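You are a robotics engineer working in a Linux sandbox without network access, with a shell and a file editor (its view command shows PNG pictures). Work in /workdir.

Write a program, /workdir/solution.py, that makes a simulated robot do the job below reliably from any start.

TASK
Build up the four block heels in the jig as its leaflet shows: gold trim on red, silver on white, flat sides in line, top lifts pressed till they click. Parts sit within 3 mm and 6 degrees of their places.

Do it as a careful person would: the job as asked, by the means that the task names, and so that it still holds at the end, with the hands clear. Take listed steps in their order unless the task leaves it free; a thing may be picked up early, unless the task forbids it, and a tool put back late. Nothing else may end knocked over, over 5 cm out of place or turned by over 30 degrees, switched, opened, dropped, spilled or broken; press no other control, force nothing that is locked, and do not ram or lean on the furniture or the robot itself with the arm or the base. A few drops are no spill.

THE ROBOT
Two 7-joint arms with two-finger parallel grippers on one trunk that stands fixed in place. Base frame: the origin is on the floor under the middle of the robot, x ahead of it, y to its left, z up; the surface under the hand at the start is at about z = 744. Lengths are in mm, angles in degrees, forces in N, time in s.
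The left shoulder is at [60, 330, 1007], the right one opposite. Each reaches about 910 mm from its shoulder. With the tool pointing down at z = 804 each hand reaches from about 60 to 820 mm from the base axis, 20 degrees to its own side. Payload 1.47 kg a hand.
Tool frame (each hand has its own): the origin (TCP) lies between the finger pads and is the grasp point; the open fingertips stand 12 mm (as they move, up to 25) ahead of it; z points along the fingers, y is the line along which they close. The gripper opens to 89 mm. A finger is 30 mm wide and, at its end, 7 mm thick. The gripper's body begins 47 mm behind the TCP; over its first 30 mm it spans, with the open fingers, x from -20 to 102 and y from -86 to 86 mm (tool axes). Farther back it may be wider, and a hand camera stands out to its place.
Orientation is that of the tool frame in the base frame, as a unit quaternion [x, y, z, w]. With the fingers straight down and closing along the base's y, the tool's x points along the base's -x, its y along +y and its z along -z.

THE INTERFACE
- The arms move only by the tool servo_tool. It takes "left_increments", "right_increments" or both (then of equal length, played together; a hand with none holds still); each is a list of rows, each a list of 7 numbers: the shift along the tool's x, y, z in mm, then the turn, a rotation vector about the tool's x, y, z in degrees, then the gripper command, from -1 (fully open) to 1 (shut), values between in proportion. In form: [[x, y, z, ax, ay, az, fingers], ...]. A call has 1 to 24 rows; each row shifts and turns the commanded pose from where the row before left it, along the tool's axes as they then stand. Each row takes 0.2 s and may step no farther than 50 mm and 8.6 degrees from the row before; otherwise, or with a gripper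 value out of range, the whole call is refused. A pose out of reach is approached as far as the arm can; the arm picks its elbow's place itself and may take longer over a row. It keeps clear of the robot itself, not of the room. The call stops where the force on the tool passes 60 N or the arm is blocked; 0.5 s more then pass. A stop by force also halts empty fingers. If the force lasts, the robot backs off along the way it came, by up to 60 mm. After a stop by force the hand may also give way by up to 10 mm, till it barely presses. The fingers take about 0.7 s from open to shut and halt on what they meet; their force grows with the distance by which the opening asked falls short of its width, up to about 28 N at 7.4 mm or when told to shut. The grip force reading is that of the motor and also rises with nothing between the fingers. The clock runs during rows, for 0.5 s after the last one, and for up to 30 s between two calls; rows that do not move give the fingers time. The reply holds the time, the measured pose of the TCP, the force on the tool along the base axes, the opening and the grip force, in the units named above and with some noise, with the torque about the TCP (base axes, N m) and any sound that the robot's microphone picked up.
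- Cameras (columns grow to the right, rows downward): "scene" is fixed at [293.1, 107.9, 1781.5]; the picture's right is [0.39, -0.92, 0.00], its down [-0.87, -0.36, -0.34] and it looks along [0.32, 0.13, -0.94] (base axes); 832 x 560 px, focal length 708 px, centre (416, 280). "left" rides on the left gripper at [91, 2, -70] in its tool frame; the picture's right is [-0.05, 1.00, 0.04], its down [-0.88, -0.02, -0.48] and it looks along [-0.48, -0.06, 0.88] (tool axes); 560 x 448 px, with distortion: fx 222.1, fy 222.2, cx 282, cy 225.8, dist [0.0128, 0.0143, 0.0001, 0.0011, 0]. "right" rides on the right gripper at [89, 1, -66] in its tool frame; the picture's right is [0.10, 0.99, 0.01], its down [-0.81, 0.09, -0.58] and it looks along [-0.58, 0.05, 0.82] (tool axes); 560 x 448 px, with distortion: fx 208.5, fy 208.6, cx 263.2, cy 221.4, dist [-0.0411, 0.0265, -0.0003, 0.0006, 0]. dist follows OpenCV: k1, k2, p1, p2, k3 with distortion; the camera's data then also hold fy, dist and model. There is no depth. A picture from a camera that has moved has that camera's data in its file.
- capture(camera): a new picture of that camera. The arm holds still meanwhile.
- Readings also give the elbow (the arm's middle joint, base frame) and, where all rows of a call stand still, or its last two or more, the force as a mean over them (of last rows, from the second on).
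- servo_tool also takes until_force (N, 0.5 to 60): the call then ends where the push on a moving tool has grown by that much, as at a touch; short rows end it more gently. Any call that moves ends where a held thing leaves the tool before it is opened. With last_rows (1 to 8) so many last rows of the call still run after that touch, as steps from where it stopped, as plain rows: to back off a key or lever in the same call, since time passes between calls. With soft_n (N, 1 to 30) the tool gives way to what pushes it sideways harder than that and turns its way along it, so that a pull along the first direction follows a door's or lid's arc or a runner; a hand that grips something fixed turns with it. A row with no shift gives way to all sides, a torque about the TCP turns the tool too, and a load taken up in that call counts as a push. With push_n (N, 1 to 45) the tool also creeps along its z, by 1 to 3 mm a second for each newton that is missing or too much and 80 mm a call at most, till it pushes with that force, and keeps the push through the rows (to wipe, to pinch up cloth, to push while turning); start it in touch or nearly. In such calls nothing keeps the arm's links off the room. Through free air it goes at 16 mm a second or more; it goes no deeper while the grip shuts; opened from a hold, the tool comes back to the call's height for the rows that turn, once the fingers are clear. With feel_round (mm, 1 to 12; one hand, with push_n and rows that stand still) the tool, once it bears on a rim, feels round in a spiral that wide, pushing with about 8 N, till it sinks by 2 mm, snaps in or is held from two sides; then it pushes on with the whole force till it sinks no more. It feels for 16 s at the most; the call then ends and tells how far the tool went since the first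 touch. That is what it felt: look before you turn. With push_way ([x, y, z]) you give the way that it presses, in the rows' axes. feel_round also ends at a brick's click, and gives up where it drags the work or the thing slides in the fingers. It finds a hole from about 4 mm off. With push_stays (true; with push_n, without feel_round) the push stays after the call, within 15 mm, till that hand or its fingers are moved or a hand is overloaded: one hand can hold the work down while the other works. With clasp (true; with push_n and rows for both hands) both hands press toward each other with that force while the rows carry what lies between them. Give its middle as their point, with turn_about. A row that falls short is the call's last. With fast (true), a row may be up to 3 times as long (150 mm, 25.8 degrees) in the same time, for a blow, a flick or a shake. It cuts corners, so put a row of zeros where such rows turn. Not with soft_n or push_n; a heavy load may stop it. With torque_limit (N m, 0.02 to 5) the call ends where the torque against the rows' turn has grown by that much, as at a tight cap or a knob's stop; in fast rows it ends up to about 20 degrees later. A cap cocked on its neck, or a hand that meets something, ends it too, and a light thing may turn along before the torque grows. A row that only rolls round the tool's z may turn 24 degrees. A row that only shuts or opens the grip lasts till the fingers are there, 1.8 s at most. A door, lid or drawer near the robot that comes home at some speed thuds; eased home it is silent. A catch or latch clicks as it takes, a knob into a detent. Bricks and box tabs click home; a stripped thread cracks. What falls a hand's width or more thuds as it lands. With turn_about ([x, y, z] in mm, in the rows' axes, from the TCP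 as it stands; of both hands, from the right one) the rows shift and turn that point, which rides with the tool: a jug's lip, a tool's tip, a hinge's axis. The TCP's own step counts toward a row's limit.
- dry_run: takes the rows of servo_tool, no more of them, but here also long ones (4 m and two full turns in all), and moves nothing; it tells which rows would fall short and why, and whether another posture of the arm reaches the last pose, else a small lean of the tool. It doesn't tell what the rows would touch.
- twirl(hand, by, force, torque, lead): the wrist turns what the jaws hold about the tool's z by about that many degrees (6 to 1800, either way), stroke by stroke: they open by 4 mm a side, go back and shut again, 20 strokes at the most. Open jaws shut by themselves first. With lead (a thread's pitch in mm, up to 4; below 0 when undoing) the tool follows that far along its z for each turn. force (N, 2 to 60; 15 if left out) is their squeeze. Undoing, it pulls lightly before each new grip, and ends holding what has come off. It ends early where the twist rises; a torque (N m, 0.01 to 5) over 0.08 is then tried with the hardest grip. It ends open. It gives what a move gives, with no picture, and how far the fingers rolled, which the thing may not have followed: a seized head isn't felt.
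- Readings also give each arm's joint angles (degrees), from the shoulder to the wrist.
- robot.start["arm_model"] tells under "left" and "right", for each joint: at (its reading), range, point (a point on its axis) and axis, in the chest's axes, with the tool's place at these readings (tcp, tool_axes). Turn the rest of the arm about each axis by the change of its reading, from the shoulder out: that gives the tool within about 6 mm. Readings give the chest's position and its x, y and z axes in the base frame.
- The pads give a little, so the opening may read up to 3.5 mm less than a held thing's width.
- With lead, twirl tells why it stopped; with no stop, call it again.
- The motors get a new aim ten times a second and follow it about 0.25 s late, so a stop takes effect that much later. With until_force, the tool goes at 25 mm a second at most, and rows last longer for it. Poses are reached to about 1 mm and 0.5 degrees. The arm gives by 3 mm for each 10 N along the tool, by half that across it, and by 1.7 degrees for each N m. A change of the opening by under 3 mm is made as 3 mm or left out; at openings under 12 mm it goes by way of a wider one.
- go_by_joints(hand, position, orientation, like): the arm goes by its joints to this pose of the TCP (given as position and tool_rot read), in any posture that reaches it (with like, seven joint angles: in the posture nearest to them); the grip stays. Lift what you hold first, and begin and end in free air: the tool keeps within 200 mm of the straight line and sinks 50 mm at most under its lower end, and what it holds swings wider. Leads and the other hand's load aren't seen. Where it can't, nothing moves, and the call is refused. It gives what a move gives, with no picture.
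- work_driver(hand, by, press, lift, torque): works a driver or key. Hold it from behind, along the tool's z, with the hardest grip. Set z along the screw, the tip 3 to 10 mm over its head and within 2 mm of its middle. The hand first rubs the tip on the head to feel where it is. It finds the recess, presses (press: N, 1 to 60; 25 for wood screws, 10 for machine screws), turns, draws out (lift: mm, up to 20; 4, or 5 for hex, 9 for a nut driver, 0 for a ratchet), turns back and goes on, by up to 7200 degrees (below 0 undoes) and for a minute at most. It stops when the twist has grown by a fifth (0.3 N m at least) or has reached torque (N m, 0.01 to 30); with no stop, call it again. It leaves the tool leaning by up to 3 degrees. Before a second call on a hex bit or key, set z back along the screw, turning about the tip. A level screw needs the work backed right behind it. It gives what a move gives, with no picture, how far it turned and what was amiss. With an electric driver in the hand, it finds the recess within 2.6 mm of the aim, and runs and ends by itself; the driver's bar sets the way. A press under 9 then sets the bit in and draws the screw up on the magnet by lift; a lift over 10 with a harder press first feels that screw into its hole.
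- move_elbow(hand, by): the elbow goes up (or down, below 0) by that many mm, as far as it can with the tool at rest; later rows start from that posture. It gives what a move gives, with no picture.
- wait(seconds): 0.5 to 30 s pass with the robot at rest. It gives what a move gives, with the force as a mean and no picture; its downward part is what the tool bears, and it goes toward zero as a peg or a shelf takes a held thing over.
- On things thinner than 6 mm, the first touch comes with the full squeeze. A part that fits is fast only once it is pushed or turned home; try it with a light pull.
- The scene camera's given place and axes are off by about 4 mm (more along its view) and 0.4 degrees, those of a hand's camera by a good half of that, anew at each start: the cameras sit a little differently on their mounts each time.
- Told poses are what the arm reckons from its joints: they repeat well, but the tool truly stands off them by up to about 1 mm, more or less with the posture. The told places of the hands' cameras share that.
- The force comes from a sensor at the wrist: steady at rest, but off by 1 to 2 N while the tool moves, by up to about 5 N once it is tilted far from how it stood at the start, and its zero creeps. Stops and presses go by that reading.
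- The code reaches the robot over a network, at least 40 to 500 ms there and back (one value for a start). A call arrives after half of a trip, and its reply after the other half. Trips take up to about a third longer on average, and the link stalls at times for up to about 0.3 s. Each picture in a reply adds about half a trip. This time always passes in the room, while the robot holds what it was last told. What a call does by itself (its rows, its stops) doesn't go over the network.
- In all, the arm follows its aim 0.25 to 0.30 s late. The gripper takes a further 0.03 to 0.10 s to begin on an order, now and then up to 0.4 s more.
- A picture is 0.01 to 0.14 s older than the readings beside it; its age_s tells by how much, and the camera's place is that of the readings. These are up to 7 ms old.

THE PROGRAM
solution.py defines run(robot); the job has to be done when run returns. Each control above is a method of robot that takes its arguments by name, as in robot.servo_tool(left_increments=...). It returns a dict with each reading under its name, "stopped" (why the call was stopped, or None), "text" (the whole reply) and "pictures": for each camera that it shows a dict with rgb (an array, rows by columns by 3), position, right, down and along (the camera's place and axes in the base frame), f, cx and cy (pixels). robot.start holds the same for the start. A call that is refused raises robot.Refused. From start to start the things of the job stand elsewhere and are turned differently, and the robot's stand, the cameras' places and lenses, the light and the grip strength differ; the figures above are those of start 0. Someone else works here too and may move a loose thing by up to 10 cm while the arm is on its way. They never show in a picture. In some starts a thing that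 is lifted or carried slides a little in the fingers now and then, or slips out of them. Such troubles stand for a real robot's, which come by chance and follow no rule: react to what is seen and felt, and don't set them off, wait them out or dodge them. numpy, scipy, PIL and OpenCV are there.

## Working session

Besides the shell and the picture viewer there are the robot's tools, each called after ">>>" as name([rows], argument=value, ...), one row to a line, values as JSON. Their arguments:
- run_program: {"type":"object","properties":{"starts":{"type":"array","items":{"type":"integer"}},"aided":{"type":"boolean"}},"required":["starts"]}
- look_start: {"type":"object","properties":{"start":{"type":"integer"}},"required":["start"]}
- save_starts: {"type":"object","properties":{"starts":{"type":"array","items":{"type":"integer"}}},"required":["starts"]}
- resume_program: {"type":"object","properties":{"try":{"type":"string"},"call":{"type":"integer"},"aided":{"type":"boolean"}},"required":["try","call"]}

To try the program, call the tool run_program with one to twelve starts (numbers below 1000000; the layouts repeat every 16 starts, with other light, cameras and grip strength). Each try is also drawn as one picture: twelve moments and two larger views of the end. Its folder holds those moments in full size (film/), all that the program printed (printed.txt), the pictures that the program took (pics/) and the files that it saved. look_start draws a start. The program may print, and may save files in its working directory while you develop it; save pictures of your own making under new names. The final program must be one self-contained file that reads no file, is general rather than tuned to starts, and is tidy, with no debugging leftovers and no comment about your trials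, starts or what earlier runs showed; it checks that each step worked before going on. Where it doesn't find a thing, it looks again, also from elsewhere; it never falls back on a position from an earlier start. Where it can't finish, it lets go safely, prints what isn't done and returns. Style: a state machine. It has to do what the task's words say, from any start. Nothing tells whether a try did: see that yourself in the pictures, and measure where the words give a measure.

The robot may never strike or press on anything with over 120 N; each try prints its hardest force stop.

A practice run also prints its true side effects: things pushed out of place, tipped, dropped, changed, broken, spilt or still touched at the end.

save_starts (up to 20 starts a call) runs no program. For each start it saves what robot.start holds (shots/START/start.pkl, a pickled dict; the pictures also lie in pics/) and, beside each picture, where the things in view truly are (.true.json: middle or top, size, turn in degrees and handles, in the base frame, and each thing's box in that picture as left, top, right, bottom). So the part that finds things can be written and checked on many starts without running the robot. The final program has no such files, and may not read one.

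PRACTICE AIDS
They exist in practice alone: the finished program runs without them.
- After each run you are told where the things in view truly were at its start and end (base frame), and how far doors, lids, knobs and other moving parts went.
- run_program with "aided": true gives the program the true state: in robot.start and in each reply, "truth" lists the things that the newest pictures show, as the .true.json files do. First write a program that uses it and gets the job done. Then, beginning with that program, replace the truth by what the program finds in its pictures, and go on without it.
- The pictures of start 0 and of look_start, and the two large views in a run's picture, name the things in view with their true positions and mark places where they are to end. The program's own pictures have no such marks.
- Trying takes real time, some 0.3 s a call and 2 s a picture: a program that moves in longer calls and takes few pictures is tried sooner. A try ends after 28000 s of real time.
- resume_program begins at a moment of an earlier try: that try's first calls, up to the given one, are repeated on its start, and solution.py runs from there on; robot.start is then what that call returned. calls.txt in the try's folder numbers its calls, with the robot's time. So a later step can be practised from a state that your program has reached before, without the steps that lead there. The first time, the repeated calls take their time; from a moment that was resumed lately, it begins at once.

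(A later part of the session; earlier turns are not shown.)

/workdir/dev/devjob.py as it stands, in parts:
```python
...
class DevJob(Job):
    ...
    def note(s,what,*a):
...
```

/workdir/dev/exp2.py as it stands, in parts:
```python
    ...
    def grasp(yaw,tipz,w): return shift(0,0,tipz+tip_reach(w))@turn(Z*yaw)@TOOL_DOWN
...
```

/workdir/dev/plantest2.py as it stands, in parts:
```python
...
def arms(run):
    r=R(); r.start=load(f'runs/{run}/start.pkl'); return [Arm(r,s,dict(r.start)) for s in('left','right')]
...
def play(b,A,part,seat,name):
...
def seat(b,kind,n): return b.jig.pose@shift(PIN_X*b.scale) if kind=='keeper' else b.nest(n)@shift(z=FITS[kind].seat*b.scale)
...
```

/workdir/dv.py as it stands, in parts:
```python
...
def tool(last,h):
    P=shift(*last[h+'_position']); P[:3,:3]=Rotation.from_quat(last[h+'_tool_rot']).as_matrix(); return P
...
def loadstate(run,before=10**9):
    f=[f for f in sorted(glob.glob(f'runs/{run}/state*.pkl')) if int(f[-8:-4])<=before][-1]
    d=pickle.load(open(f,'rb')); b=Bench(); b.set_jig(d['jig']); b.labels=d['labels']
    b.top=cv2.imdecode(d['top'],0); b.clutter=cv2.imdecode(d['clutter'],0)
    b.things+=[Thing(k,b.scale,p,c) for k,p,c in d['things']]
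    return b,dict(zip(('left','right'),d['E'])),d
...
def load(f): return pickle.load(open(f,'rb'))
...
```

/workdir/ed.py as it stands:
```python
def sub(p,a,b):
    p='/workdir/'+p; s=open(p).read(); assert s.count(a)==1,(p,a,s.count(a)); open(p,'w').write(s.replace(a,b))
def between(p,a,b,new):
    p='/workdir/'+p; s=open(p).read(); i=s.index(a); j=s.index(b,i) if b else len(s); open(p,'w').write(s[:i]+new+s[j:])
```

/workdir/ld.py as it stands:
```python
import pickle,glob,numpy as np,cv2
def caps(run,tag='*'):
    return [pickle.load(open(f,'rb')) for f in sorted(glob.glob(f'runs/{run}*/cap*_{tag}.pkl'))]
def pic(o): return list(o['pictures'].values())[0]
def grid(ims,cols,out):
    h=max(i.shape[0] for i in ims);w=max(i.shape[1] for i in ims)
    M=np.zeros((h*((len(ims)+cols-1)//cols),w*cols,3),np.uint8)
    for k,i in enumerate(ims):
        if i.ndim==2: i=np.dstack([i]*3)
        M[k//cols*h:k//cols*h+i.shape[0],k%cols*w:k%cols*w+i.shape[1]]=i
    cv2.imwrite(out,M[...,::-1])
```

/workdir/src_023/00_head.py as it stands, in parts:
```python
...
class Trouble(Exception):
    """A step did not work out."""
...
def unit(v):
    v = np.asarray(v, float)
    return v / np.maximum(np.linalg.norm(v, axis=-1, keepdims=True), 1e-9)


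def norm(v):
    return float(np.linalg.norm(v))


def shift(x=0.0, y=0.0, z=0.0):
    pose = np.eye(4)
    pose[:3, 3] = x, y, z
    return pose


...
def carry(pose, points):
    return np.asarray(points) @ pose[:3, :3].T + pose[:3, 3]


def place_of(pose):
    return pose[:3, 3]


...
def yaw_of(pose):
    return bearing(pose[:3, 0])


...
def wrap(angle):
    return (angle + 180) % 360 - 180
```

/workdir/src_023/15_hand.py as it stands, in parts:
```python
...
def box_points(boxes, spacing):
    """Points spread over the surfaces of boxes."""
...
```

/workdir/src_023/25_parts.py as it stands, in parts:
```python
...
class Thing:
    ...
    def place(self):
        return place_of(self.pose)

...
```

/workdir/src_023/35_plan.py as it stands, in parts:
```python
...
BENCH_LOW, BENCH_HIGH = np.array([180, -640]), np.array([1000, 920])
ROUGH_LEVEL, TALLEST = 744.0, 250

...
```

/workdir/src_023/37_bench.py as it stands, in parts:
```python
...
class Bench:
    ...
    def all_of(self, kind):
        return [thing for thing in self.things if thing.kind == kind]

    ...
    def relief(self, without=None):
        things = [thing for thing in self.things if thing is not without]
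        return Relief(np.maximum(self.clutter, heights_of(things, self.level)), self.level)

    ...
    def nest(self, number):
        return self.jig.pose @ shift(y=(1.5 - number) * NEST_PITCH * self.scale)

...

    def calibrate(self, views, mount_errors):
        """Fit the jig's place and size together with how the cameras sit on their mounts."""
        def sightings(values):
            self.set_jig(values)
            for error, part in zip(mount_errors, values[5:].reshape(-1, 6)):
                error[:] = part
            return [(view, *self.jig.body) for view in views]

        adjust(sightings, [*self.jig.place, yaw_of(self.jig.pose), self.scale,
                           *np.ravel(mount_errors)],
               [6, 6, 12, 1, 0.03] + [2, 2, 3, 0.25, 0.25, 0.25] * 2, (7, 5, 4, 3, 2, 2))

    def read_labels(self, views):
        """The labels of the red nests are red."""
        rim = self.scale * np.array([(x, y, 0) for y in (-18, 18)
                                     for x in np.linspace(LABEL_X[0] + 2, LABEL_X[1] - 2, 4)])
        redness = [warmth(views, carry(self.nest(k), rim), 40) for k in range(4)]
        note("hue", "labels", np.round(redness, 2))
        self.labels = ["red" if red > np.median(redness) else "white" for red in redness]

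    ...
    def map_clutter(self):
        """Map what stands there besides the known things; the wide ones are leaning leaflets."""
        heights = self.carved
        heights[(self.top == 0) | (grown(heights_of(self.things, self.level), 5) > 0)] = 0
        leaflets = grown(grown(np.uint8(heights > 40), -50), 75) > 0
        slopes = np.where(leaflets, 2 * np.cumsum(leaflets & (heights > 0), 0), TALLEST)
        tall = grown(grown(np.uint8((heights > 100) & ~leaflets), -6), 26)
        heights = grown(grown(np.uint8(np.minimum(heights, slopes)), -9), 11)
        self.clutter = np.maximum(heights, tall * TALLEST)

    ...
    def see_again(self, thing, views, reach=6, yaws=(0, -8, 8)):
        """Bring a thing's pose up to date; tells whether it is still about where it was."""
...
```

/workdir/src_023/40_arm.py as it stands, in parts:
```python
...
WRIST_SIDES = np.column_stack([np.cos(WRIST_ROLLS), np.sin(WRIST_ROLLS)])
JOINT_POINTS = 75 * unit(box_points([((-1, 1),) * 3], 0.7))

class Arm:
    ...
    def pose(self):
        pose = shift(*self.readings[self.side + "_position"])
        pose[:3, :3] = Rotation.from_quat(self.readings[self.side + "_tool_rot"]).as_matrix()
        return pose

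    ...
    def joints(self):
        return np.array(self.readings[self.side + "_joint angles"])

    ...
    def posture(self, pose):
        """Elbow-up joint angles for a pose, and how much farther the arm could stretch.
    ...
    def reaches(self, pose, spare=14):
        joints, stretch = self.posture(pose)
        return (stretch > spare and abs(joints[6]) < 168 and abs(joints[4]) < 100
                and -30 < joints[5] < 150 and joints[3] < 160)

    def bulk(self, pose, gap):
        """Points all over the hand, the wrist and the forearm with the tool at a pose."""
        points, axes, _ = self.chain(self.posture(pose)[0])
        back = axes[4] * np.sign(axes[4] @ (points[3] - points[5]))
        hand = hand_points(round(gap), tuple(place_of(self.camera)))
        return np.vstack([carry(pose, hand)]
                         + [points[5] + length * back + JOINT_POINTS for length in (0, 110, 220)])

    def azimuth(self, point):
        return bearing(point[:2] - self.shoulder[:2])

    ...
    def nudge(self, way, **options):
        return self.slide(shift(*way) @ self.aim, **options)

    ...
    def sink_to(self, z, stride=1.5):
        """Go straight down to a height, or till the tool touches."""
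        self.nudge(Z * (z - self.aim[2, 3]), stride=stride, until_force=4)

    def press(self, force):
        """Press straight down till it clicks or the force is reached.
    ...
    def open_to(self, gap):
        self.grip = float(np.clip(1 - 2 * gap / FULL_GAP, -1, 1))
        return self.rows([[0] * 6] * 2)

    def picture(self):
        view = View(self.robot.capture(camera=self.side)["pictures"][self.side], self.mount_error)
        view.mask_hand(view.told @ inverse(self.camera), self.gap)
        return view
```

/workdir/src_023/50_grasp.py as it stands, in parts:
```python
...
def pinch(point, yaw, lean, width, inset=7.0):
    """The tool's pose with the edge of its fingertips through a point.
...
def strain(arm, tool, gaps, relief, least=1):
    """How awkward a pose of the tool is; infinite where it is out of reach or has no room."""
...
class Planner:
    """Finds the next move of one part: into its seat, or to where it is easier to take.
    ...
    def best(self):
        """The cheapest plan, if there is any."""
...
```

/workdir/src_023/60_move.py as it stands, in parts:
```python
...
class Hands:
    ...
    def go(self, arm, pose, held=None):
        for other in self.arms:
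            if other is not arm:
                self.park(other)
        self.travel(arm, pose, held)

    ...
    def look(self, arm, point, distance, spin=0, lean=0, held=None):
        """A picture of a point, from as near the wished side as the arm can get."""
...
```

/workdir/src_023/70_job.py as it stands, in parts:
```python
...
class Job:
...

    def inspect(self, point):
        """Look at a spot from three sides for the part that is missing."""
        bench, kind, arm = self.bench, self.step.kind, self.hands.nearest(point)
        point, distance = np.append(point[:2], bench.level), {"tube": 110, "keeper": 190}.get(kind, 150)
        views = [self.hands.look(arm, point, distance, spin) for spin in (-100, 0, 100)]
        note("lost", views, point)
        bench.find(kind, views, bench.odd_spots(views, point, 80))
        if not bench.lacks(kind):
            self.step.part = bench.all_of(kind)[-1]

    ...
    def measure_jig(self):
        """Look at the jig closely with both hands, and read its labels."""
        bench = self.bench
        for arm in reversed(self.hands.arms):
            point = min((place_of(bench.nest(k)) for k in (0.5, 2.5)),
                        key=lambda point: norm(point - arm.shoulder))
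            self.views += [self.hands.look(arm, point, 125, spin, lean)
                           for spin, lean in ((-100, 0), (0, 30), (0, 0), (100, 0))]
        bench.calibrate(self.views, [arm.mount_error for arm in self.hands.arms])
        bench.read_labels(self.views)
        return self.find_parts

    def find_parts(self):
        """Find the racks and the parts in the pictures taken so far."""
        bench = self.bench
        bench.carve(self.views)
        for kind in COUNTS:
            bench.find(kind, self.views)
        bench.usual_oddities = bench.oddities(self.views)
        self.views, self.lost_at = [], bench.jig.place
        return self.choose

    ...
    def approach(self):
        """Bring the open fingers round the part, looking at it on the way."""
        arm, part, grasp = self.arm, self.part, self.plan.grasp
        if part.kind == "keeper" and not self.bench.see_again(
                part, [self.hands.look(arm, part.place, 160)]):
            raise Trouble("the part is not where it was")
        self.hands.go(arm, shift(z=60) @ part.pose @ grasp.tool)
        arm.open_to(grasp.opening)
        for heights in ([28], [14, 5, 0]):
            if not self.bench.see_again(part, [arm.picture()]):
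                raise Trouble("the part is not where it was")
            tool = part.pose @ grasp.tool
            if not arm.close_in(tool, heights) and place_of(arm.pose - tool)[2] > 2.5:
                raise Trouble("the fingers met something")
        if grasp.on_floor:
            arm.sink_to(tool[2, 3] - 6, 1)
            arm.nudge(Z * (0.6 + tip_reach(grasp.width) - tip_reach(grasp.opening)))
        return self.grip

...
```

```bash
cd /workdir && sed -n 231,430p src/70_job.py; cat dev/log.py dev/devjob.py; cat ed.py sm.py lg.sh
```

```text
        steady = plan.grasp.good_for > CARRYING and tilt_of(self.origin) < 60
        return self.choose if steady and self.bench.see_again(part, [arm.picture()]) else self.search

    def carry_over(self):
        """Bring the part over its seat, and see both of them in one picture."""
        arm, part, plan, bench = self.arm, self.part, self.plan, self.bench
        self.tries += 1
        over = self.step.fit.mouth + (50 if part.kind in ("heel", "keeper") else 30)
        self.hands.go(arm, shift(z=over) @ plan.goal @ inverse(arm.hold), part)
        if part.kind in ("heel", "keeper", "tube"):
            arm.nudge(-Z * 12)
        view = arm.picture()
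        if not arm.holding or not self.see_held(view, carried=True):
            raise Trouble("the part has slipped")
        if part.kind in ("heel", "keeper"):
            bench.see_again(bench.jig, [view], 3, [0])
        seat, nest = self.seat(), bench.nest(self.step.nest)
        if part.kind == "tube":
            seat[:2, 3] = dark_spot(view, carry(nest, Z * HEEL_HEIGHT * bench.scale),
                                    HEEL_BORE * bench.scale)[0][:2]
        elif part.kind in ("trim", "lift"):
            mouth = bench.tube_mouth(view, carry(nest, Z * TUBE_TOP * bench.scale))
            seat[:2, 3] = seat[:2, 3] if mouth is None else mouth[:2]
        note("spot", place_of(seat - self.seat())[:2])
        plan.goal = seat @ turn(Z * 30 * round((yaw_of(plan.goal) - yaw_of(seat)) / 30))
        return self.insert

    def insert(self):
        """Lower the part into its seat, feeling round for the way in where it meets a rim."""
        arm, goal, fit, scale = self.arm, self.plan.goal, self.step.fit, self.bench.scale
        tool = goal @ inverse(arm.hold)
        lowest = tool[2, 3] + (fit.release * scale or -3)
        entered = tool[2, 3] + scale * (0.6 * fit.release + 0.4 * fit.mouth)
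        self.step.clicks_before = self.hands.clicks
        entry = shift(*-fit.aside * goal[:3, 0]) @ tool
        if arm.close_in(entry, fit.mouth * scale + np.array([9, 6, 3])):
            arm.slide(moved_to(entry, (*entry[:2, 3], lowest)), 1.5, until_force=4)
        note("left", arm.pose[2, 3] - tool[2, 3])
        if arm.pose[2, 3] > entered and arm.holding:
            arm.feel_round(1 + 2 * self.tries, 6)
            arm.sink_to(lowest)
            note("felt", place_of(arm.pose - tool))
        if arm.pose[2, 3] > entered or norm(place_of(arm.pose - tool)[:2]) > 7 or not arm.holding:
            raise Trouble("it did not go in")
        if fit.aside:
            arm.slide(moved_to(tool, (*tool[:2, 3], arm.pose[2, 3] + 0.3)), 0.7, until_force=3)
        return self.release

    def release(self):
        """Let the seated part go without a jerk, and rise."""
        arm, part = self.arm, self.part
        arm.ease()
        arm.open_to(self.plan.grasp.width + 8)
        part.pose, arm.hold = self.plan.goal, None
        arm.nudge(Z * (50 if part.kind in ("heel", "keeper") else 35), stride=10)
        return self.check

    def check(self):
        """See that the part sits in its place; after a trouble, from three sides."""
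        step, part, bench = self.step, self.part, self.bench
        views, expected = [self.arm.picture()], part.pose
        if (step.troubles and part.kind == "trim" or not bench.see_again(part, views, 2)
                or norm(place_of(part.pose - expected)) > 2):
            part.pose = expected
            views += [self.hands.look(self.arm, part.place, 90, spin) for spin in (-70, 70)]
            if not bench.see_again(part, views, 3, range(0, 360, 8)) and not step.pressed:
                raise Trouble("it is not in its place")
        return self.check_line

    def check_line(self):
        """See that the flat sides are in line; a lift may have turned the plate under it."""
        step, part, seat = self.step, self.part, self.seat()
        limits = {part: step.fit.twist + 1.5 * step.pressed}
        if part.kind == "lift" and not step.pressed:
            trim = next(other.part for other in self.steps
                        if (other.kind, other.nest) == ("trim", step.nest))
            spin = np.clip(wrap(yaw_of(seat) + 180 - self.arm.azimuth(part.place)), -165, 165)
            if self.bench.see_flat_sides(part, trim, self.hands.look(self.arm, part.place, 75, spin)):
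                limits = {trim: FITS["trim"].twist + 0.5, **limits}
        for thing, limit in limits.items():
            error = inverse(seat) @ thing.pose
            note("error", thing.kind, place_of(error), yaw_of(error))
            if step.straightenings < 6 and (abs(yaw_of(error)) > limit or thing.kind == "heel"
                                            and norm(place_of(error)[:2]) > 1.8):
                self.crooked = thing
                return self.straighten
        if step.fit.press and not step.pressed:
            return self.press
        step.done = True
        return self.choose

    def straighten(self):
        """Take hold of a seated part again and turn it in line; a lift is then pressed anew."""
        step, part, plan = self.step, self.crooked, self.plan
        note("! straighten", part.kind, round(yaw_of(inverse(self.seat()) @ part.pose), 1))
        self.arm = arm = plan.arm
        step.straightenings, step.pressed = step.straightenings + 1, False
        tool = part.pose @ plan.grasp.tool
        self.hands.go(arm, shift(z=40) @ tool)
        arm.open_to(plan.grasp.width + 10)
        if not arm.close_in(tool, (18, 6, 0.5)):
            raise Trouble("the fingers met something")
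        arm.open_to(0)
        goal = self.seat() if part.kind == "heel" else moved_to(self.seat(), part.place)
        arm.slide(goal @ inverse(part.pose) @ arm.aim, 1, until_force=5)
        plan.goal, part.pose = goal @ inverse(part.pose) @ self.part.pose, goal
        return self.release

    def press(self):
        """Press the keeper down on its pins, or a top lift in till it clicks."""
        step, part, bench = self.step, self.part, self.bench
        if part.kind == "keeper":
            top, yaws = self.seat() @ shift(-6, 0, KEEPER_HEIGHT * bench.scale), (90, -90)
        else:
            top, yaws = part.pose @ shift(z=LIFT_HEIGHT * bench.scale), range(0, 360, 30)
        relief = bench.relief(without=part)
        ways = [(arm, top @ pinch((0, 0, 0), yaw, 0, 0)) for arm in self.hands.arms for yaw in yaws]
        arm, tool = min(ways, key=lambda way: strain(*way, [0], relief, 0)
                        + 2 * (way[0] is not self.arm))
        self.arm = arm
        self.hands.go(arm, shift(z=45) @ tool)
        arm.open_to(0)
        arm.sink_to(tool[2, 3] - 5, 3)
        if abs(place_of(arm.pose - tool)[2]) < 4.5:
            arm.press(step.fit.press)
        left = place_of(arm.pose - tool)[2]
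        note("left", left)
        arm.nudge(Z * 45)
        arm.open_to(50)
        clicked = self.hands.clicks > step.clicks_before
        step.pressed = clicked and left > -4.5 if part.kind == "lift" else abs(left) < 2.5
        if not step.pressed:
            raise Trouble("it does not go home")
        return self.check

    def recover(self):
        """Back off after a trouble, and decide how to go on."""
        arm, part, plan = self.arm, self.part, self.plan
        if not self.bench.labels:
            return self.survey if self.step.troubles < len(SURVEY_SHIFTS) else self.finish
        arm.ease()
        carried = arm.hold is not None
        if carried:
            part.pose = arm.pose @ arm.hold
        if arm.pose[2, 3] < self.bench.level + 130:
            arm.nudge(Z * 45, stride=5)
        if arm.holding and plan.final and self.tries < 3:
            return self.carry_over
        if arm.holding:
            part.pose, plan.final = self.origin, False
            plan.goal = self.planner().resting_place(arm, plan.grasp)
            return self.put_down
        arm.hold = None
        if carried and plan.final and norm(place_of(part.pose - plan.goal)[:2]) < 8:
            part.pose = plan.goal
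            arm.open_to(50)
            return self.check
        return self.search if self.step.troubles < MOST_TROUBLES else self.finish

    def search(self):
        """Look for the step's part round where it was last."""
        if self.part:
            self.bench.things.remove(self.part)
            self.lost_at, self.step.part = self.part.place, None
            self.inspect(self.lost_at)
        return self.choose if self.part else self.sweep

    def sweep(self):
        """Look for a missing part over the whole bench, and closely where something is odd."""
        bench, kind = self.bench, self.step.kind
        views = self.hands.survey(next(self.step.survey_shifts))
        bench.find("tube rack", views)
        bench.find(kind, views)
        for spot in bench.odd_spots(views, self.lost_at, 400):
            if bench.lacks(kind):
                with contextlib.suppress(Trouble):
                    self.inspect(spot)
        if not self.loose_parts():
            raise Trouble("the part is not in sight")
        return self.choose

    def finish(self):
        """Let go of whatever is still held, and bring the hands clear."""
        if self.arm.holding:
            self.arm.sink_to(self.bench.level, 5)
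            self.arm.open_to(self.plan.grasp.opening)
            self.arm.nudge(Z * 60, stride=12)
        for arm in self.hands.arms:
            with contextlib.suppress(Trouble):
                self.hands.park(arm)


def run(robot):
    Job(robot).run()


import pickle, time
np.set_printoptions(precision=2, suppress=True, linewidth=170)
class Logged:
    def __init__(s, robot, verbose=False):
        s._r=robot; s.start=robot.start; s.Refused=robot.Refused; s.n=0; s.last=dict(robot.start); s.tag=''; s.verbose=verbose
        s.f=open('log.txt','w'); s.truth=robot.start.get('truth')
        for c in ('left','right','scene'):
            if c not in s.start['pictures']: s.start['pictures'][c]=robot.capture(camera=c)['pictures'][c]; s.n+=1
        pickle.dump({k:v for k,v in robot.start.items()},open('start.pkl','wb'))
    def note(s,*a):
        print('#',*a,file=s.f,flush=True)
    def __getattr__(s,name):
        def call(**kw):
            try: o=getattr(s._r,name)(**kw); s.n+=1
            except s.Refused as e:
                s.note('! REFUSED',name,str(e)[:60],*[np.round(kw[k],0) for k in('position','like') if k in kw],'from',np.round(s.last.get(str(kw.get('hand'))+'_joint angles',0))); raise
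            if 'truth' in o: s.truth=o['truth']
            if name=='capture':
                d=dict(o); d['last']={k:v for k,v in s.last.items() if k not in('pictures','text','truth','arm_model')}
                pickle.dump(d,open(f"cap{s.n:04d}_{kw['camera']}_{s.tag}.pkl",'wb')); print(s.n,'capture',kw['camera'],s.tag,file=s.f,flush=True)
            elif name!='dry_run':
                s.last.update(o); h=kw.get('hand') or ('right' if 'right_increments' in kw else 'left')
                rows=kw.get(h+'_increments'); opt={k:v for k,v in kw.items() if 'increments' not in k and k not in('hand','position','orientation','like')}
                extra=[l for l in o['text'].split('\n') if not l.startswith(('left','right','time','chest'))]
                print(s.n,o['time'],name[:5],h[0],np.sum(rows,0)[:3] if rows else '',opt or '','p',o[h+'_position'],'F',o[h+'_force'],'gap',o[h+'_finger_gap'],o[h+'_gripper_force'],' | '.join(e.replace('the force on the tool changed by as much as was asked; the commanded pose now lies on the row\'s line, as far along as the tool got','touch') for e in extra),file=s.f,flush=True)
            return o
        return call


import traceback
NAMES={'heel':'block heel','keeper':'keeper','tube':'tube','trim':'trim','lift':'lift'}
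class DevJob(Job):
    def __init__(s, robot):
        super().__init__(robot); s.robot=robot; s.k=0; globals()['note']=s.note
        names=[n for n in vars(Job) if not n.startswith('_')]
        for name in names[names.index('survey'):]: setattr(s,name,s.wrapped(name,getattr(s,name)))
        if 'RESUME' in globals():
            d=pickle.load(open(RESUME,'rb')); b=s.bench; b.set_jig(d['jig']); b.labels=d['labels']; b.top=cv2.imdecode(d['top'],0); b.clutter=cv2.imdecode(d['clutter'],0)
            b.carved=cv2.imdecode(d.get('carved',d['clutter']),0); b.things+=[Thing(k,b.scale,p,c) for k,p,c in d['things']]
            for t,(i,done) in zip(s.steps,d['steps']): t.part,t.done=b.things[i] if i else None,done
            for a,e in zip(s.hands.arms,d['E']): a.mount_error[:]=e; a.grip=float(np.clip(1-2*a.gap/FULL_GAP,-1,1))
            s.survey=s.choose
    def wrapped(s,name,f):
        def g():
            s.robot.tag=f'{s.step}'.replace(' ','')+'-'+name; t=time.process_time()
            if name=='choose': s.dump()
            s.robot.note('STATE',s.step,name,'call',s.robot.n)
            try: r=f()
            except Trouble as e: s.robot.note('TROUBLE',s.step,name,e); raise
            if name=='measure_jig': s.robot.note('jig',s.bench.jig.place,round(yaw_of(s.bench.jig.pose),2),'level',round(s.bench.level,2),'scale',round(s.bench.scale,3),*[a.mount_error for a in s.hands.arms],s.bench.labels)
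            if name=='find_parts': s.robot.note('found',len(s.bench.things))
            if name=='choose' and r==s.approach: s.robot.note('PLAN',s.step,s.arm.side,s.part.place,f't{tilt_of(s.part.pose):.0f}>{tilt_of(s.plan.goal):.0f} g{s.plan.grasp.good_for}','lean',round(180-tilt_of(s.part.pose@s.plan.grasp.tool)),round(180-tilt_of(s.plan.goal@s.plan.grasp.tool)),'yaw',round(yaw_of(s.plan.grasp.tool)),'final' if s.plan.final else f'RELAY {place_of(s.plan.goal)}')
            return r
        g.__name__=name
        return g
    def dump(s):
        b=s.bench
        d=dict(jig=[*b.jig.place,yaw_of(b.jig.pose),b.scale],labels=b.labels,top=cv2.imencode('.png',b.top)[1],carved=cv2.imencode('.png',b.carved)[1],clutter=cv2.imencode('.png',b.clutter)[1],things=[(t.kind,t.pose,t.colour) for t in b.things[1:]],E=[a.mount_error for a in s.hands.arms],steps=[(b.things.index(t.part) if t.part in b.things else None,t.done) for t in s.steps])
        pickle.dump(d,open(f'state{s.robot.n:04d}.pkl','wb'))
    def err(s,thing,pose):
        c=[t for t in (s.robot.truth or []) if NAMES.get(thing.kind,'#') in t['name']]
        if not c: return ''
        k=thing.shape.corners; mid=carry(pose,(k.min(0)+k.max(0))/2); t=min(c,key=lambda t:norm(mid-t['centre']))
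        return f"true-est {np.round(t['centre']-mid,1)} yaw {wrap(t['yaw']+90-yaw_of(pose)) if thing.kind!='tube' else 0:.1f} tilt {t['tilt']}/{tilt_of(pose):.1f}"
    def note(s,what,*a):
        if what in('seen','held'):
            thing,pose,share,view=a; old=view.tool@s.arm.hold if what=='held' else thing.pose
            d=place_of(pose)-place_of(old); r=turn_of(pose@inverse(old))
            if what=='held': d=d@view.tool[:3,:3]; r=r@view.tool[:3,:3]
            s.robot.note(what,thing.kind,f'share {share:.2f} moved',d,'turned',r.round(1),s.err(thing,pose))
            im=cv2.resize(view.rgb,None,fx=2,fy=2,interpolation=cv2.INTER_CUBIC).clip(0,255).astype(np.uint8)
            for p in edge_pixels(view,thing.shape,pose,s.bench.screens(thing) if what=='seen' else ())[1]: cv2.circle(im,(int(round(2*p[0]+.5)),int(round(2*p[1]+.5))),1,(0,255,255),-1)
            if thing.kind not in('jig','keeper'): im=cv2.getRectSubPix(im,(280,280),tuple(map(float,2*view.project(carry(pose,thing.shape.corners.mean(0))))))
            cv2.imwrite(f'ov{s.robot.n:04d}_{s.robot.tag}_{what}_{thing.kind}.jpg',im[...,::-1])
        elif what=='lost':
            s.dump()
            cv2.imwrite(f'lost{s.robot.n:04d}.jpg',np.hstack([v.rgb for v in a[0]])[...,::-1].astype(np.uint8))
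            s.robot.note('! lost at',a[1].round(),[(t['centre'],t['yaw'],t['tilt']) for t in s.robot.truth or [] if NAMES[s.step.kind] in t['name'] and 'rack' not in t['name'] and norm((t['centre']-a[1])[:2])<130])
        else: s.robot.note(what,*a)
def run(robot):
    robot=Logged(robot)
    try: DevJob(robot).run()
    except Exception: print(traceback.format_exc()[-900:])
def sub(p,a,b):
    p='/workdir/'+p; s=open(p).read(); assert s.count(a)==1,(p,a,s.count(a)); open(p,'w').write(s.replace(a,b))
def between(p,a,b,new):
    p='/workdir/'+p; s=open(p).read(); i=s.index(a); j=s.index(b,i) if b else len(s); open(p,'w').write(s[:i]+new+s[j:])
import sys,glob,re
for d in sorted(glob.glob(f'runs/{sys.argv[1]}*')):
    print('==',d); line=''
    for l in open(d+'/log.txt'):
        l=re.sub(r'(\d\.\d)\d+',r'\1',re.sub(' +',' ',l.strip()))
        if l.startswith('# PLAN'):
            if line and (len(sys.argv)>2 or re.search('felt|TROUBLE|RELAY|!',line)): print(line[:330])
            line=re.sub(r'\[.*?\] ','',l[7:],count=1).replace('lean','ln').replace(' final','')
        elif re.match('# (left|felt|TROUBLE|!)',l): line+=' |'+l[1:]
        elif 'heard' in l: line+=' |'+('' if 'snap' in l else ' !')+l.split('heard:')[1]
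        elif 'stopped' in l and 'touch' not in l and 'sank' not in l: line+=' | ! '+l.split('stopped')[1][:90]
    print(line[:330])
#!/bin/sh
# lg.sh run 'step regex' : the log of a step
awk -v p="STATE $2" '/^# STATE/{on=($0~p)} on' runs/$1*/log.txt | grep -v ' capture ' | sed -e "s/{'until_force': \([0-9]*\)}/u\1/" -e 's/stopped in row \([0-9]*\) ([a-z]* hand)/stop\1/' -e 's/  */ /g' -e 's/servo //' | cut -c1-${3:-190}
```

```bash
cd /workdir && ls shots/15 shots/15/* | head -20; python3 - <<'E'
import json,glob,collections
names=collections.defaultdict(list)
for f in glob.glob('shots/*/**/*scene*.true.json',recursive=True):
    d=json.load(open(f))
    L=d if isinstance(d,list) else d.get('things',d)
    for t in L:
        names[t['name']].append((f.split('/')[1],t.get('size'),t.get('centre')))
for k,v in names.items(): print(k,len(v),v[0])
E
cat dv.py; ls dev
```

```text
shots/15/start.pkl

shots/15:
pics
start.pkl

shots/15/pics:
000_left.json
000_left.png
000_left.true.json
000_right.json
000_right.png
000_right.true.json
000_scene.json
000_scene.png
000_scene.true.json
keeper bar 56 ('3', [340.0, 19.0, 13.0], [702.0, 8.0, 750.0])
red block heel 112 ('3', [48.0, 49.0, 47.0], [550.0, -211.0, 767.0])
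steel heel tube 224 ('3', [8.0, 8.0, 37.0], [677.0, 330.0, 767.0])
gold trim plate 112 ('3', [35.0, 35.0, 8.0], [689.0, 405.0, 748.0])
white block heel 112 ('3', [48.0, 49.0, 47.0], [513.0, 288.0, 767.0])
silver trim plate 112 ('3', [35.0, 35.0, 8.0], [438.0, -131.0, 748.0])
top lift 168 ('3', [35.0, 35.0, 21.0], [452.0, -4.0, 752.0])
import glob,pickle,sys,time
for _f in sorted(glob.glob('/workdir/src/*.py')): exec(compile(open(_f).read(),_f,'exec'))
from ld import *
np.set_printoptions(precision=2, suppress=True, linewidth=170)
def ortho(v,x0,x1,y0,y1,z,res):
    xs=np.arange(x1,x0,-res);ys=np.arange(y1,y0,-res)
    P=np.stack([*np.meshgrid(xs,ys,indexing='ij'),np.full((len(xs),len(ys)),z)],-1)
    px=v.project(P); return (sample(v.rgb,px)*v.shows(px)[...,None]).astype(np.uint8)
def overlay(view,items,centre=None,r=50,size=300,screens=()):
    if centre is None: c=view.middle
    else: c=view.project(np.array(centre,float))
    x0,y0=c[0]-r,c[1]-r; k=size/(2*r)
    im=cv2.warpAffine(view.rgb,np.array([[k,0,-k*x0],[0,k,-k*y0]]),(size,size),flags=cv2.INTER_CUBIC).clip(0,255).astype(np.uint8)
    for shape,pose in items:
        _,px,_=edge_pixels(view,shape,pose,screens)
        for p in px: cv2.circle(im,(int(round((p[0]-x0)*k)),int(round((p[1]-y0)*k))),1 if k>2.5 else 0,(0,255,255),-1)
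    return im
def tool(last,h):
    P=shift(*last[h+'_position']); P[:3,:3]=Rotation.from_quat(last[h+'_tool_rot']).as_matrix(); return P
def mkview(o,E=None):
    c=list(o['pictures'])[0]; v=View(pic(o),E[c] if E else np.zeros(6)); v.cam=c
    if c!='scene': v.mask_hand(tool(o['last'],c),o['last'][c+'_finger_gap'])
    return v
def startview(s,c):
    st=pickle.load(open(f'shots/{s}/start.pkl','rb')); return mkview({'pictures':{c:st['pictures'][c]},'last':st})
def showmat(v,s=0.6):
    im=v.rgb.copy(); im[v.mat>0]=im[v.mat>0]*0.3+[0,0,150]; im[v.unhidden==0]=im[v.unhidden==0]*.8+[50,0,0]
    return cv2.resize(im.clip(0,255).astype(np.uint8),(336,250),interpolation=cv2.INTER_AREA)
def loadstate(run,before=10**9):
    f=[f for f in sorted(glob.glob(f'runs/{run}/state*.pkl')) if int(f[-8:-4])<=before][-1]
    d=pickle.load(open(f,'rb')); b=Bench(); b.set_jig(d['jig']); b.labels=d['labels']
    b.top=cv2.imdecode(d['top'],0); b.clutter=cv2.imdecode(d['clutter'],0)
    b.things+=[Thing(k,b.scale,p,c) for k,p,c in d['things']]
    return b,dict(zip(('left','right'),d['E'])),d
def capfiles(run,tag): return sorted(glob.glob(f'runs/{run}/cap*_{tag}.pkl'))
def load(f): return pickle.load(open(f,'rb'))
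def callno(f): return int(f.split('/cap')[1][:4])
def note(*a): pass
base0.py
benches.pkl
benches.py
cal011.pkl
devjob.py
drop.py
drops.py
exp1.py
exp2.py
exp3.py
exp4.py
findtest.py
hue.py
kin0.py
log.py
measure_fingers.py
measure_jig.py
measure_parts.py
oddtest.py
plantest.py
plantest2.py
stack.py
xtrack.py
yawtrack.py
```

```bash
cd /workdir && python3 - <<'E'
import pickle,glob,collections
seen=collections.defaultdict(set)
for d in sorted(glob.glob('runs/0[12]*')):
    for f in sorted(glob.glob(d+'/cap*.pkl'))[:20]:
        o=pickle.load(open(f,'rb'))
        for t in o.get('truth',[]):
            if not any(k in t['name'] for k in ('heel','trim','lift','keeper')):
                seen[t['name']].add((d[5:],tuple(t.get('size',())),tuple(t.get('centre',()))))
for k,v in seen.items():
    print(k,len(v)); 
    for x in sorted(v)[:40]: print('   ',x)
E
cat dev/plantest2.py; cat dev/drop.py | head -80
```

```text
chase frame 5
    ('010_start0', (153.0, 97.0, 12.0), (628.0, 693.0, 750.0))
    ('017_start2', (156.0, 99.0, 12.0), (626.0, 560.0, 737.0))
    ('019_start9', (159.0, 101.0, 12.0), (626.0, 453.0, 752.0))
    ('021_start9', (159.0, 101.0, 12.0), (626.0, 453.0, 752.0))
    ('024_start31', (156.0, 99.0, 13.0), (689.0, 466.0, 747.0))
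tube rack 12
    ('010_start0', (126.0, 31.0, 19.0), (721.0, 384.0, 754.0))
    ('012_start3', (135.0, 33.0, 21.0), (686.0, 281.0, 754.0))
    ('016_start3', (135.0, 33.0, 21.0), (686.0, 281.0, 754.0))
    ('016_start5', (125.0, 31.0, 19.0), (730.0, 211.0, 747.0))
    ('017_start2', (139.0, 34.0, 21.0), (759.0, 284.0, 742.0))
    ('019_start15', (127.0, 31.0, 19.0), (767.0, 220.0, 750.0))
    ('019_start9', (125.0, 31.0, 19.0), (752.0, 136.0, 756.0))
    ('020_start5', (125.0, 31.0, 19.0), (730.0, 211.0, 747.0))
    ('021_start9', (125.0, 31.0, 19.0), (752.0, 136.0, 756.0))
    ('022_start9', (125.0, 31.0, 19.0), (752.0, 137.0, 756.0))
    ('023_start9', (125.0, 31.0, 19.0), (752.0, 137.0, 756.0))
    ('024_start31', (127.0, 31.0, 19.0), (767.0, 220.0, 750.0))
glue bottle 2
    ('010_start0', (66.0, 66.0, 171.0), (289.0, 540.0, 830.0))
    ('011_start5', (66.0, 66.0, 171.0), (406.0, -382.0, 823.0))
spare glue bottle 2
    ('011_start3', (66.0, 66.0, 171.0), (297.0, 554.0, 829.0))
    ('011_start5', (66.0, 66.0, 171.0), (414.0, 532.0, 823.0))
clamp nut 6
    ('016_start5', (30.0, 29.0, 18.0), (575.0, 455.0, 746.0))
    ('017_start2', (32.0, 31.0, 19.0), (404.0, 599.0, 741.0))
    ('017_start2', (32.0, 31.0, 19.0), (495.0, 575.0, 741.0))
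    ('019_start15', (31.0, 30.0, 19.0), (598.0, 389.0, 750.0))
    ('020_start5', (30.0, 29.0, 18.0), (575.0, 455.0, 746.0))
    ('024_start31', (31.0, 30.0, 19.0), (598.0, 389.0, 750.0))
import dv
from dv import *
class R: pass
def arms(run):
    r=R(); r.start=load(f'runs/{run}/start.pkl'); return [Arm(r,s,dict(r.start)) for s in('left','right')]
dv.note=lambda *a: print('   ',*a,end=' ')
def play(b,A,part,seat,name):
    print(name,part.place.round())
    for k in range(6):
        t=time.time(); P=Planner(b,A,part,seat); p=P.best()
        if not p:
            sh=P.shove() if part.kind=='keeper' else None
            print('  NONE',sh and (sh[0].side,[place_of(x).round() for x in sh[1]])); return
        print(p.arm.side,f'g{p.grasp.good_for} c{p.grasp.cost:.1f} t{tilt_of(part.pose):.0f}>{tilt_of(p.goal):.0f} lean {180-tilt_of(part.pose@p.grasp.tool):.0f} {180-tilt_of(p.goal@p.grasp.tool):.0f}',place_of(p.goal).round(),f'{time.time()-t:.1f}s')
        if p.final: return
        part.pose=p.goal
def seat(b,kind,n): return b.jig.pose@shift(PIN_X*b.scale) if kind=='keeper' else b.nest(n)@shift(z=FITS[kind].seat*b.scale)
if __name__=='__main__':
  for run,kind,n,xy in (('019_start9','lift',3,(751,-316)),('019_start10','trim',1,(871,319)),('019_start14','trim',1,(794,516)),('019_start15','lift',2,(893,-186)),('018_start4','keeper',0,(700,0))):
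    b,E,d=loadstate(run); A=arms(run); b.clutter[:450,:420]*=(run!='019_start15'); part=min(b.all_of(kind),key=lambda t:norm(t.place[:2]-xy)); play(b,A,part,seat(b,kind,n),run+kind)
  rng=np.random.default_rng(0); run='018_start11'; A=arms(run)
  for kind,call,tilt,spin in (('lift',400,180,0),('lift',400,180,0),('tube',170,90,0),('tube',170,90,0),('heel',60,97.9,180),('heel',60,97.9,90),('heel',60,180,0),('trim',290,90,180)):
    b,E,d=loadstate(run,call); part=b.all_of(kind)[-1]
    part.pose=upright((*rng.uniform((400,260),(450,330)),b.level),rng.uniform(90,270))@part.shape.grounded(turn(Y*tilt)@turn(Z*spin)); play(b,A,part,seat(b,kind,3),kind)


# data gathering: drop each part on its way, look, and go on with the next one
class DevJob(DevJob):
    def __init__(s, robot):
        s.rng=np.random.default_rng(int(sum(robot.start['left_position'])*10))
        super().__init__(robot)
    def carry_over(s):
        arm,part=s.arm,s.part
        if part.kind not in DROP: return Job.carry_over(s)
        over=s.step.fit.mouth+(50 if part.kind in('heel','keeper') else 30)
        end=shift(z=over)@s.goal@inverse(arm.hold); f=s.rng.choice([0.3,0.55,0.8,1.0])
        p=place_of(arm.pose)*(1-f)+place_of(end)*f; p[2]=end[2,3]+s.rng.uniform(0,20)*(f<1); way=unit(place_of(end-arm.pose)*(1,1,0))*(40 if f<1 else 4)
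        T=moved_to(end,p-way)
        if not arm.reaches(T): T=shift(*-way)@end
        s.hands.go(arm,T,part)
        arm.nudge(way/2,stride=20); arm.grip=-1.; arm.nudge(way*1.5,stride=20); arm.open_to(0)
        part.pose=shift(*-way)@arm.pose@arm.hold; arm.hold=None; arm.nudge(Z*40)
        s.bench.things.remove(part); s.dump(); s.robot.tag=f'{s.step}'.replace(' ','')+'-drop'
        point=np.append(part.place[:2],s.bench.level); a=s.hands.nearest(point)
        views=[s.hands.look(a,point,170,spin) for spin in(-100,0,100)]
        s.robot.note('! dropped',f); note('lost',views); s.step.done=True
        return s.choose
```

```bash
cd /workdir && ls runs/024_start31/ov*keeper-approach* && ./lg.sh 024_start31 'keeper' 150 | grep '^#' | head -30; cat ov.py
```

```text
runs/024_start31/ov0141_keeper-approach_seen_keeper.jpg
runs/024_start31/ov0144_keeper-approach_seen_keeper.jpg
runs/024_start31/ov0146_keeper-approach_seen_keeper.jpg
runs/024_start31/ov0171_keeper-approach_seen_keeper.jpg
runs/024_start31/ov0179_keeper-approach_seen_keeper.jpg
runs/024_start31/ov0182_keeper-approach_seen_keeper.jpg
runs/024_start31/ov0184_keeper-approach_seen_keeper.jpg
# STATE keeper approach call 139
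# seen keeper share 0.60 moved [-0.2 0.1 0.01] turned [-0. 0. -0.1] true-est [ 0.6 -0.1 0.4] yaw 0.4 tilt 0/0.1
# seen keeper share 1.00 moved [ 0.15 0.05 -0. ] turned [ 0. -0. 0.1] true-est [ 0.5 -0.2 0.4] yaw 0.4 tilt 0/0.1
# seen keeper share 0.99 moved [ 0.07 -0.61 -0. ] turned [-0. -0. -0.1] true-est [0.4 0.4 0.4] yaw 0.4 tilt 0/0.1
# STATE keeper grip call 149
# held keeper share 0.90 moved [-0.11 -0.38 -0.08] turned [-0.3 -0. 0.2] true-est [-0. 0.9 0.5] yaw 0.5 tilt 0/0.2
# STATE keeper put_down call 152
# STATE keeper search call 158
# ! lost at [540. -55. 740.] [([540.0, -55.0, 747.0], -73.0, 0)]
# STATE keeper choose call 165
# cost 1.3
# PLAN keeper left [539.87 -54.09 741. ] t0>0 g2 lean 0 0 yaw -90 final
# STATE keeper approach call 165
# seen keeper share 0.48 moved [-1.22 -0.38 -0. ] turned [-0. 0. 0.] true-est [ 1.4 -0.5 -0.3] yaw -0.4 tilt 0/0.0
# TROUBLE keeper approach the part is not where it was
# STATE keeper recover call 171
# STATE keeper search call 171
# ! lost at [540. -54. 740.] [([540.0, -55.0, 747.0], -73.0, 0)]
# STATE keeper choose call 177
# cost 1.3
# PLAN keeper left [540.18 -54.02 739.82] t0>0 g2 lean 0 0 yaw -90 final
# STATE keeper approach call 177
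# seen keeper share 0.55 moved [-0.6 -0.19 -0. ] turned [-0. 0. 0.5] true-est [ 0.4 -0.8 0.8] yaw -0.9 tilt 0/0.0
# seen keeper share 1.00 moved [ 0.39 0.98 -0. ] turned [ 0. 0. -0.6] true-est [ 0. -1.8 0.9] yaw -0.4 tilt 0/0.0
# seen keeper share 1.00 moved [-0.21 0.94 -0.01] turned [ 0. 0. -0.] true-est [ 0.2 -2.7 0.9] yaw -0.3 tilt 0/0.0
# STATE keeper grip call 187
# held keeper share 1.00 moved [0.17 0. 0. ] turned [-0. 0.1 0.1] true-est [ 0.2 -1.9 0.4] yaw -0.3 tilt 0/0.1
# STATE keeper carry_over call 190
# held keeper share 0.93 moved [-0.62 0.05 -0.11] turned [-0. 0.1 -0.1] true-est [ 0.2 -3.2 0.2] yaw 0.2 tilt 0/0.1
# seen jig share 0.98 moved [-0.19 0.08 -0.01] turned [ 0. 0. -0.] 
import sys,glob,cv2
from ld import grid
fs=[f for p in sys.argv[2:] for f in sorted(glob.glob('runs/'+p))]
ims=[]
for f in fs:
    im=cv2.imread(f)[...,::-1]; k=280/im.shape[0]; im=cv2.resize(im,None,fx=k,fy=k,interpolation=cv2.INTER_AREA).copy()
    cv2.putText(im,f.split('/')[1][9:]+' '+f.split('/')[-1][3:-4][:30],(2,12),0,0.42,(255,255,0),1); ims.append(im)
grid(ims,int(sys.argv[1]),'v/a.png')
```

```bash
cd /workdir && python3 -c "
import cv2
im=cv2.imread('runs/024_start31/ov0171_keeper-approach_seen_keeper.jpg'); cv2.imwrite('v/a.png',cv2.resize(im,None,fx=0.8,fy=0.8,interpolation=cv2.INTER_AREA))"
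```

```text
(no output)
```

View /workdir/v/a.png

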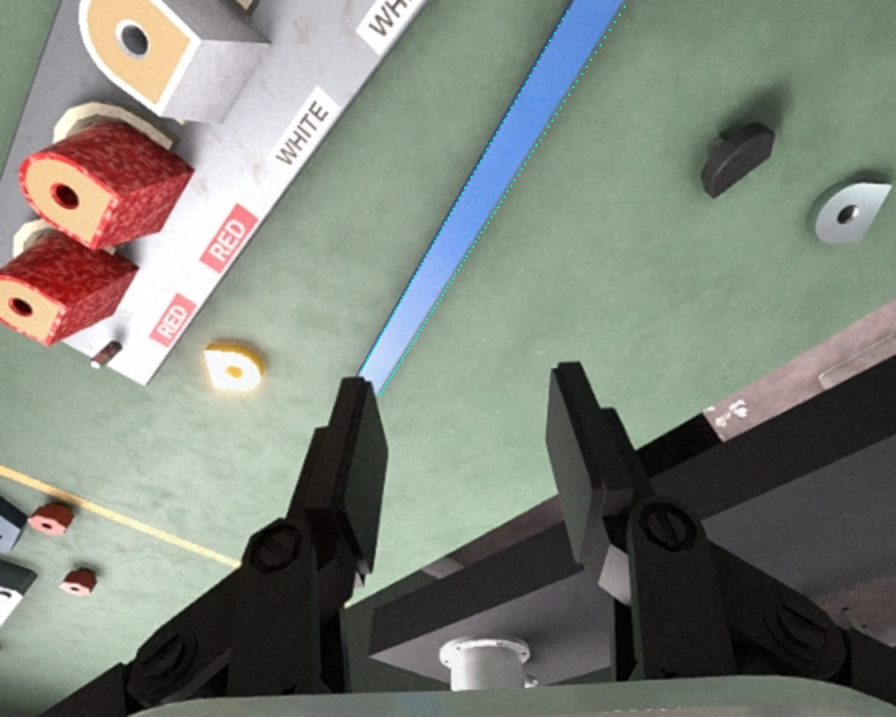

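```bash
cd /workdir && cat > /tmp/e.py <<'E'
import sys; sys.path.append('/workdir')
from ed import *
sub('src/35_plan.py','ROUGH_LEVEL, TALLEST = 744.0, 250','ROUGH_LEVEL, TALLEST, BOTTLE_HEIGHT = 744.0, 250, 190')
sub('src/37_bench.py','"""Map what stands there besides the known things; the wide ones are leaning leaflets."""','"""Map what else stands there: wide things are leaning leaflets, slim ones bottles."""')
sub('src/37_bench.py','(heights > 0), 0), TALLEST)','(heights > 0), 0), BOTTLE_HEIGHT)')
sub('src/37_bench.py','tall * TALLEST','tall * BOTTLE_HEIGHT')
sub('src/40_arm.py','JOINT_POINTS = 75 * unit(box_points([((-1, 1),) * 3], 0.7))','BALL = unit(box_points([((-1, 1),) * 3], 0.7))\nFOREARM_BALLS = (0, 75), (110, 58), (220, 62)')
sub('src/40_arm.py','''        return np.vstack([carry(pose, hand)]
                         + [points[5] + length * back + JOINT_POINTS for length in (0, 110, 220)])''','''        return np.vstack([carry(pose, hand)] + [points[5] + length * back + radius * BALL
                                                for length, radius in FOREARM_BALLS])''')
sub('src/40_arm.py','''        return (stretch > spare and abs(joints[6]) < 168 and abs(joints[4]) < 100
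                and -30 < joints[5] < 150 and joints[3] < 160)''','''        return (stretch > spare and joints[3] < 160 and -30 < joints[5] < 150
                and abs(joints[4]) < (100 if joints[5] > 14 else 45) and abs(joints[6]) < 168)''')
sub('src/70_job.py','''        if part.kind == "keeper" and not self.bench.see_again(
                part, [self.hands.look(arm, part.place, 160)]):
            raise Trouble("the part is not where it was")
''','''        if part.kind == "keeper":
            spin = wrap(2 * (yaw_of(part.pose) - arm.azimuth(part.place))) / 2
            if not self.bench.see_again(part, [self.hands.look(arm, part.place, 160, spin)]):
                raise Trouble("the part is not where it was")
''')
sub('src/70_job.py','''        for heights in ([28], [14, 5, 0]):
            if not self.bench.see_again(part, [arm.picture()]):''','''        for reach, heights in ((6, [28]), (3, [14, 5, 0])):
            if not self.bench.see_again(part, [arm.picture()], reach):''')
sub('src/37_bench.py','''    def calibrate(self, views, mount_errors):
        """Fit the jig's place and size together with how the cameras sit on their mounts."""
''','''    def calibrate(self, views, mount_errors, height_leeway=12.0):
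        """Fit the jig's place and size together with how the cameras sit on their mounts."""
''')
sub('src/37_bench.py','''               [6, 6, 12, 1, 0.03] + [2, 2, 3, 0.25, 0.25, 0.25] * 2, (7, 5, 4, 3, 2, 2))''','''               [6, 6, height_leeway, 1, 0.03] + [2, 2, 3, 0.25, 0.25, 0.25] * 2,
               (7, 5, 4, 3, 2, 2))''')
sub('src/70_job.py','''        bench.read_labels(self.views)
        return self.find_parts

''','''        return self.touch_jig

    def touch_jig(self):
        """Feel in an empty nest how high the jig's plate lies."""
        bench = self.bench
        ways = [(arm, bench.nest(k) @ pinch((-4, 0, 0), yaw, 0, 0))
                for arm in self.hands.arms for k in range(4) for yaw in range(0, 360, 90)]
        height = self.touch(ways, bench.relief(without=bench.jig), 9)
        self.arm.nudge(Z * 45)
        if abs(height) > 7:
            raise Trouble("the jig is not where it was seen")
        note("plate", height)
        bench.jig.pose = shift(z=height) @ bench.jig.pose
        bench.calibrate(self.views, [arm.mount_error for arm in self.hands.arms], 0.01)
        return self.find_parts

''')
sub('src/70_job.py','"""Look at the jig closely with both hands, and read its labels."""','"""Look at the jig closely with both hands."""')
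sub('src/70_job.py','''        """Find the racks and the parts in the pictures taken so far."""
        bench = self.bench
''','''        """Find the nests' labels, the racks and the parts in the pictures taken so far."""
        bench = self.bench
        bench.read_labels(self.views)
''')
sub('src/70_job.py','''    def inspect(self, point):''','''    def touch(self, ways, relief, depth):
        """Bring shut fingers down to the easiest of some poses; tells how far over it they stop."""
        self.arm, tool = min(ways, key=lambda way: strain(*way, [0], relief, 0)
                             + 2 * (way[0] is not self.arm))
        self.hands.go(self.arm, shift(z=45) @ tool)
        self.arm.open_to(0)
        self.arm.sink_to(tool[2, 3] - depth, 3)
        return place_of(self.arm.pose - tool)[2]

    def inspect(self, point):''')
between('src/70_job.py','''        relief = bench.relief(without=part)
        ways = [(arm, top''','''        note("left", left)''','''        ways = [(arm, top @ pinch((0, 0, 0), yaw, 0, 0)) for arm in self.hands.arms for yaw in yaws]
        left = self.touch(ways, bench.relief(without=part), 5)
        arm = self.arm
        if abs(left) < 4.5:
            arm.press(step.fit.press)
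''')
E
python3 /tmp/e.py && sed -n '/def press(self)/,/def recover/p' src/70_job.py && ./build.sh && sed -i "s/b.clutter\[:450,:420\]\*=(run!='019_start15'); //" dev/plantest2.py && cat > dev/plan31.py <<'E'
from dev.plantest2 import *
run='024_start31'; b,E,d=loadstate(run); A=arms(run); b.carved=cv2.imdecode(d['carved'],0); b.map_clutter()
part=min(b.all_of('lift'),key=lambda t:norm(t.place[:2]-(894,-185))); 
P=Planner(b,A,part,seat(b,'lift',3)); p=P.best(); print(p and p.arm.posture(part.pose@p.grasp.tool))
play(b,A,part,seat(b,'lift',3),run)
E
python3 -m dev.plan31; ls runs/024_start31/state* | tail -5
```

```text
    def press(self):
        """Press the keeper down on its pins, or a top lift in till it clicks."""
        step, part, bench = self.step, self.part, self.bench
        if part.kind == "keeper":
            top, yaws = self.seat() @ shift(-6, 0, KEEPER_HEIGHT * bench.scale), (90, -90)
        else:
            top, yaws = part.pose @ shift(z=LIFT_HEIGHT * bench.scale), range(0, 360, 30)
        ways = [(arm, top @ pinch((0, 0, 0), yaw, 0, 0)) for arm in self.hands.arms for yaw in yaws]
        left = self.touch(ways, bench.relief(without=part), 5)
        arm = self.arm
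        if abs(left) < 4.5:
            arm.press(step.fit.press)
        note("left", left)
        arm.nudge(Z * 45)
        arm.open_to(50)
        clicked = self.hands.clicks > step.clicks_before
        step.pressed = clicked and left > -4.5 if part.kind == "lift" else abs(left) < 2.5
        if not step.pressed:
            raise Trouble("it does not go home")
        return self.check

    def recover(self):
    cost 26.8 (array([ 10.02,  74.81,   0.  ,  49.37,  36.6 ,  14.28, -44.38]), np.float64(17.116784980105194))
024_start31 [ 894. -184.  750.]
    cost 26.8 right g0 c7.5 t38>38 lean 45 45 [ 693. -269.  750.] 11.2s
    cost 3.1 right g2 c0.3 t38>0 lean 38 0 [ 680. -105.  804.] 1.8s
runs/024_start31/state0592.pkl
runs/024_start31/state0599.pkl
runs/024_start31/state0606.pkl
runs/024_start31/state0613.pkl
runs/024_start31/state0620.pkl
```

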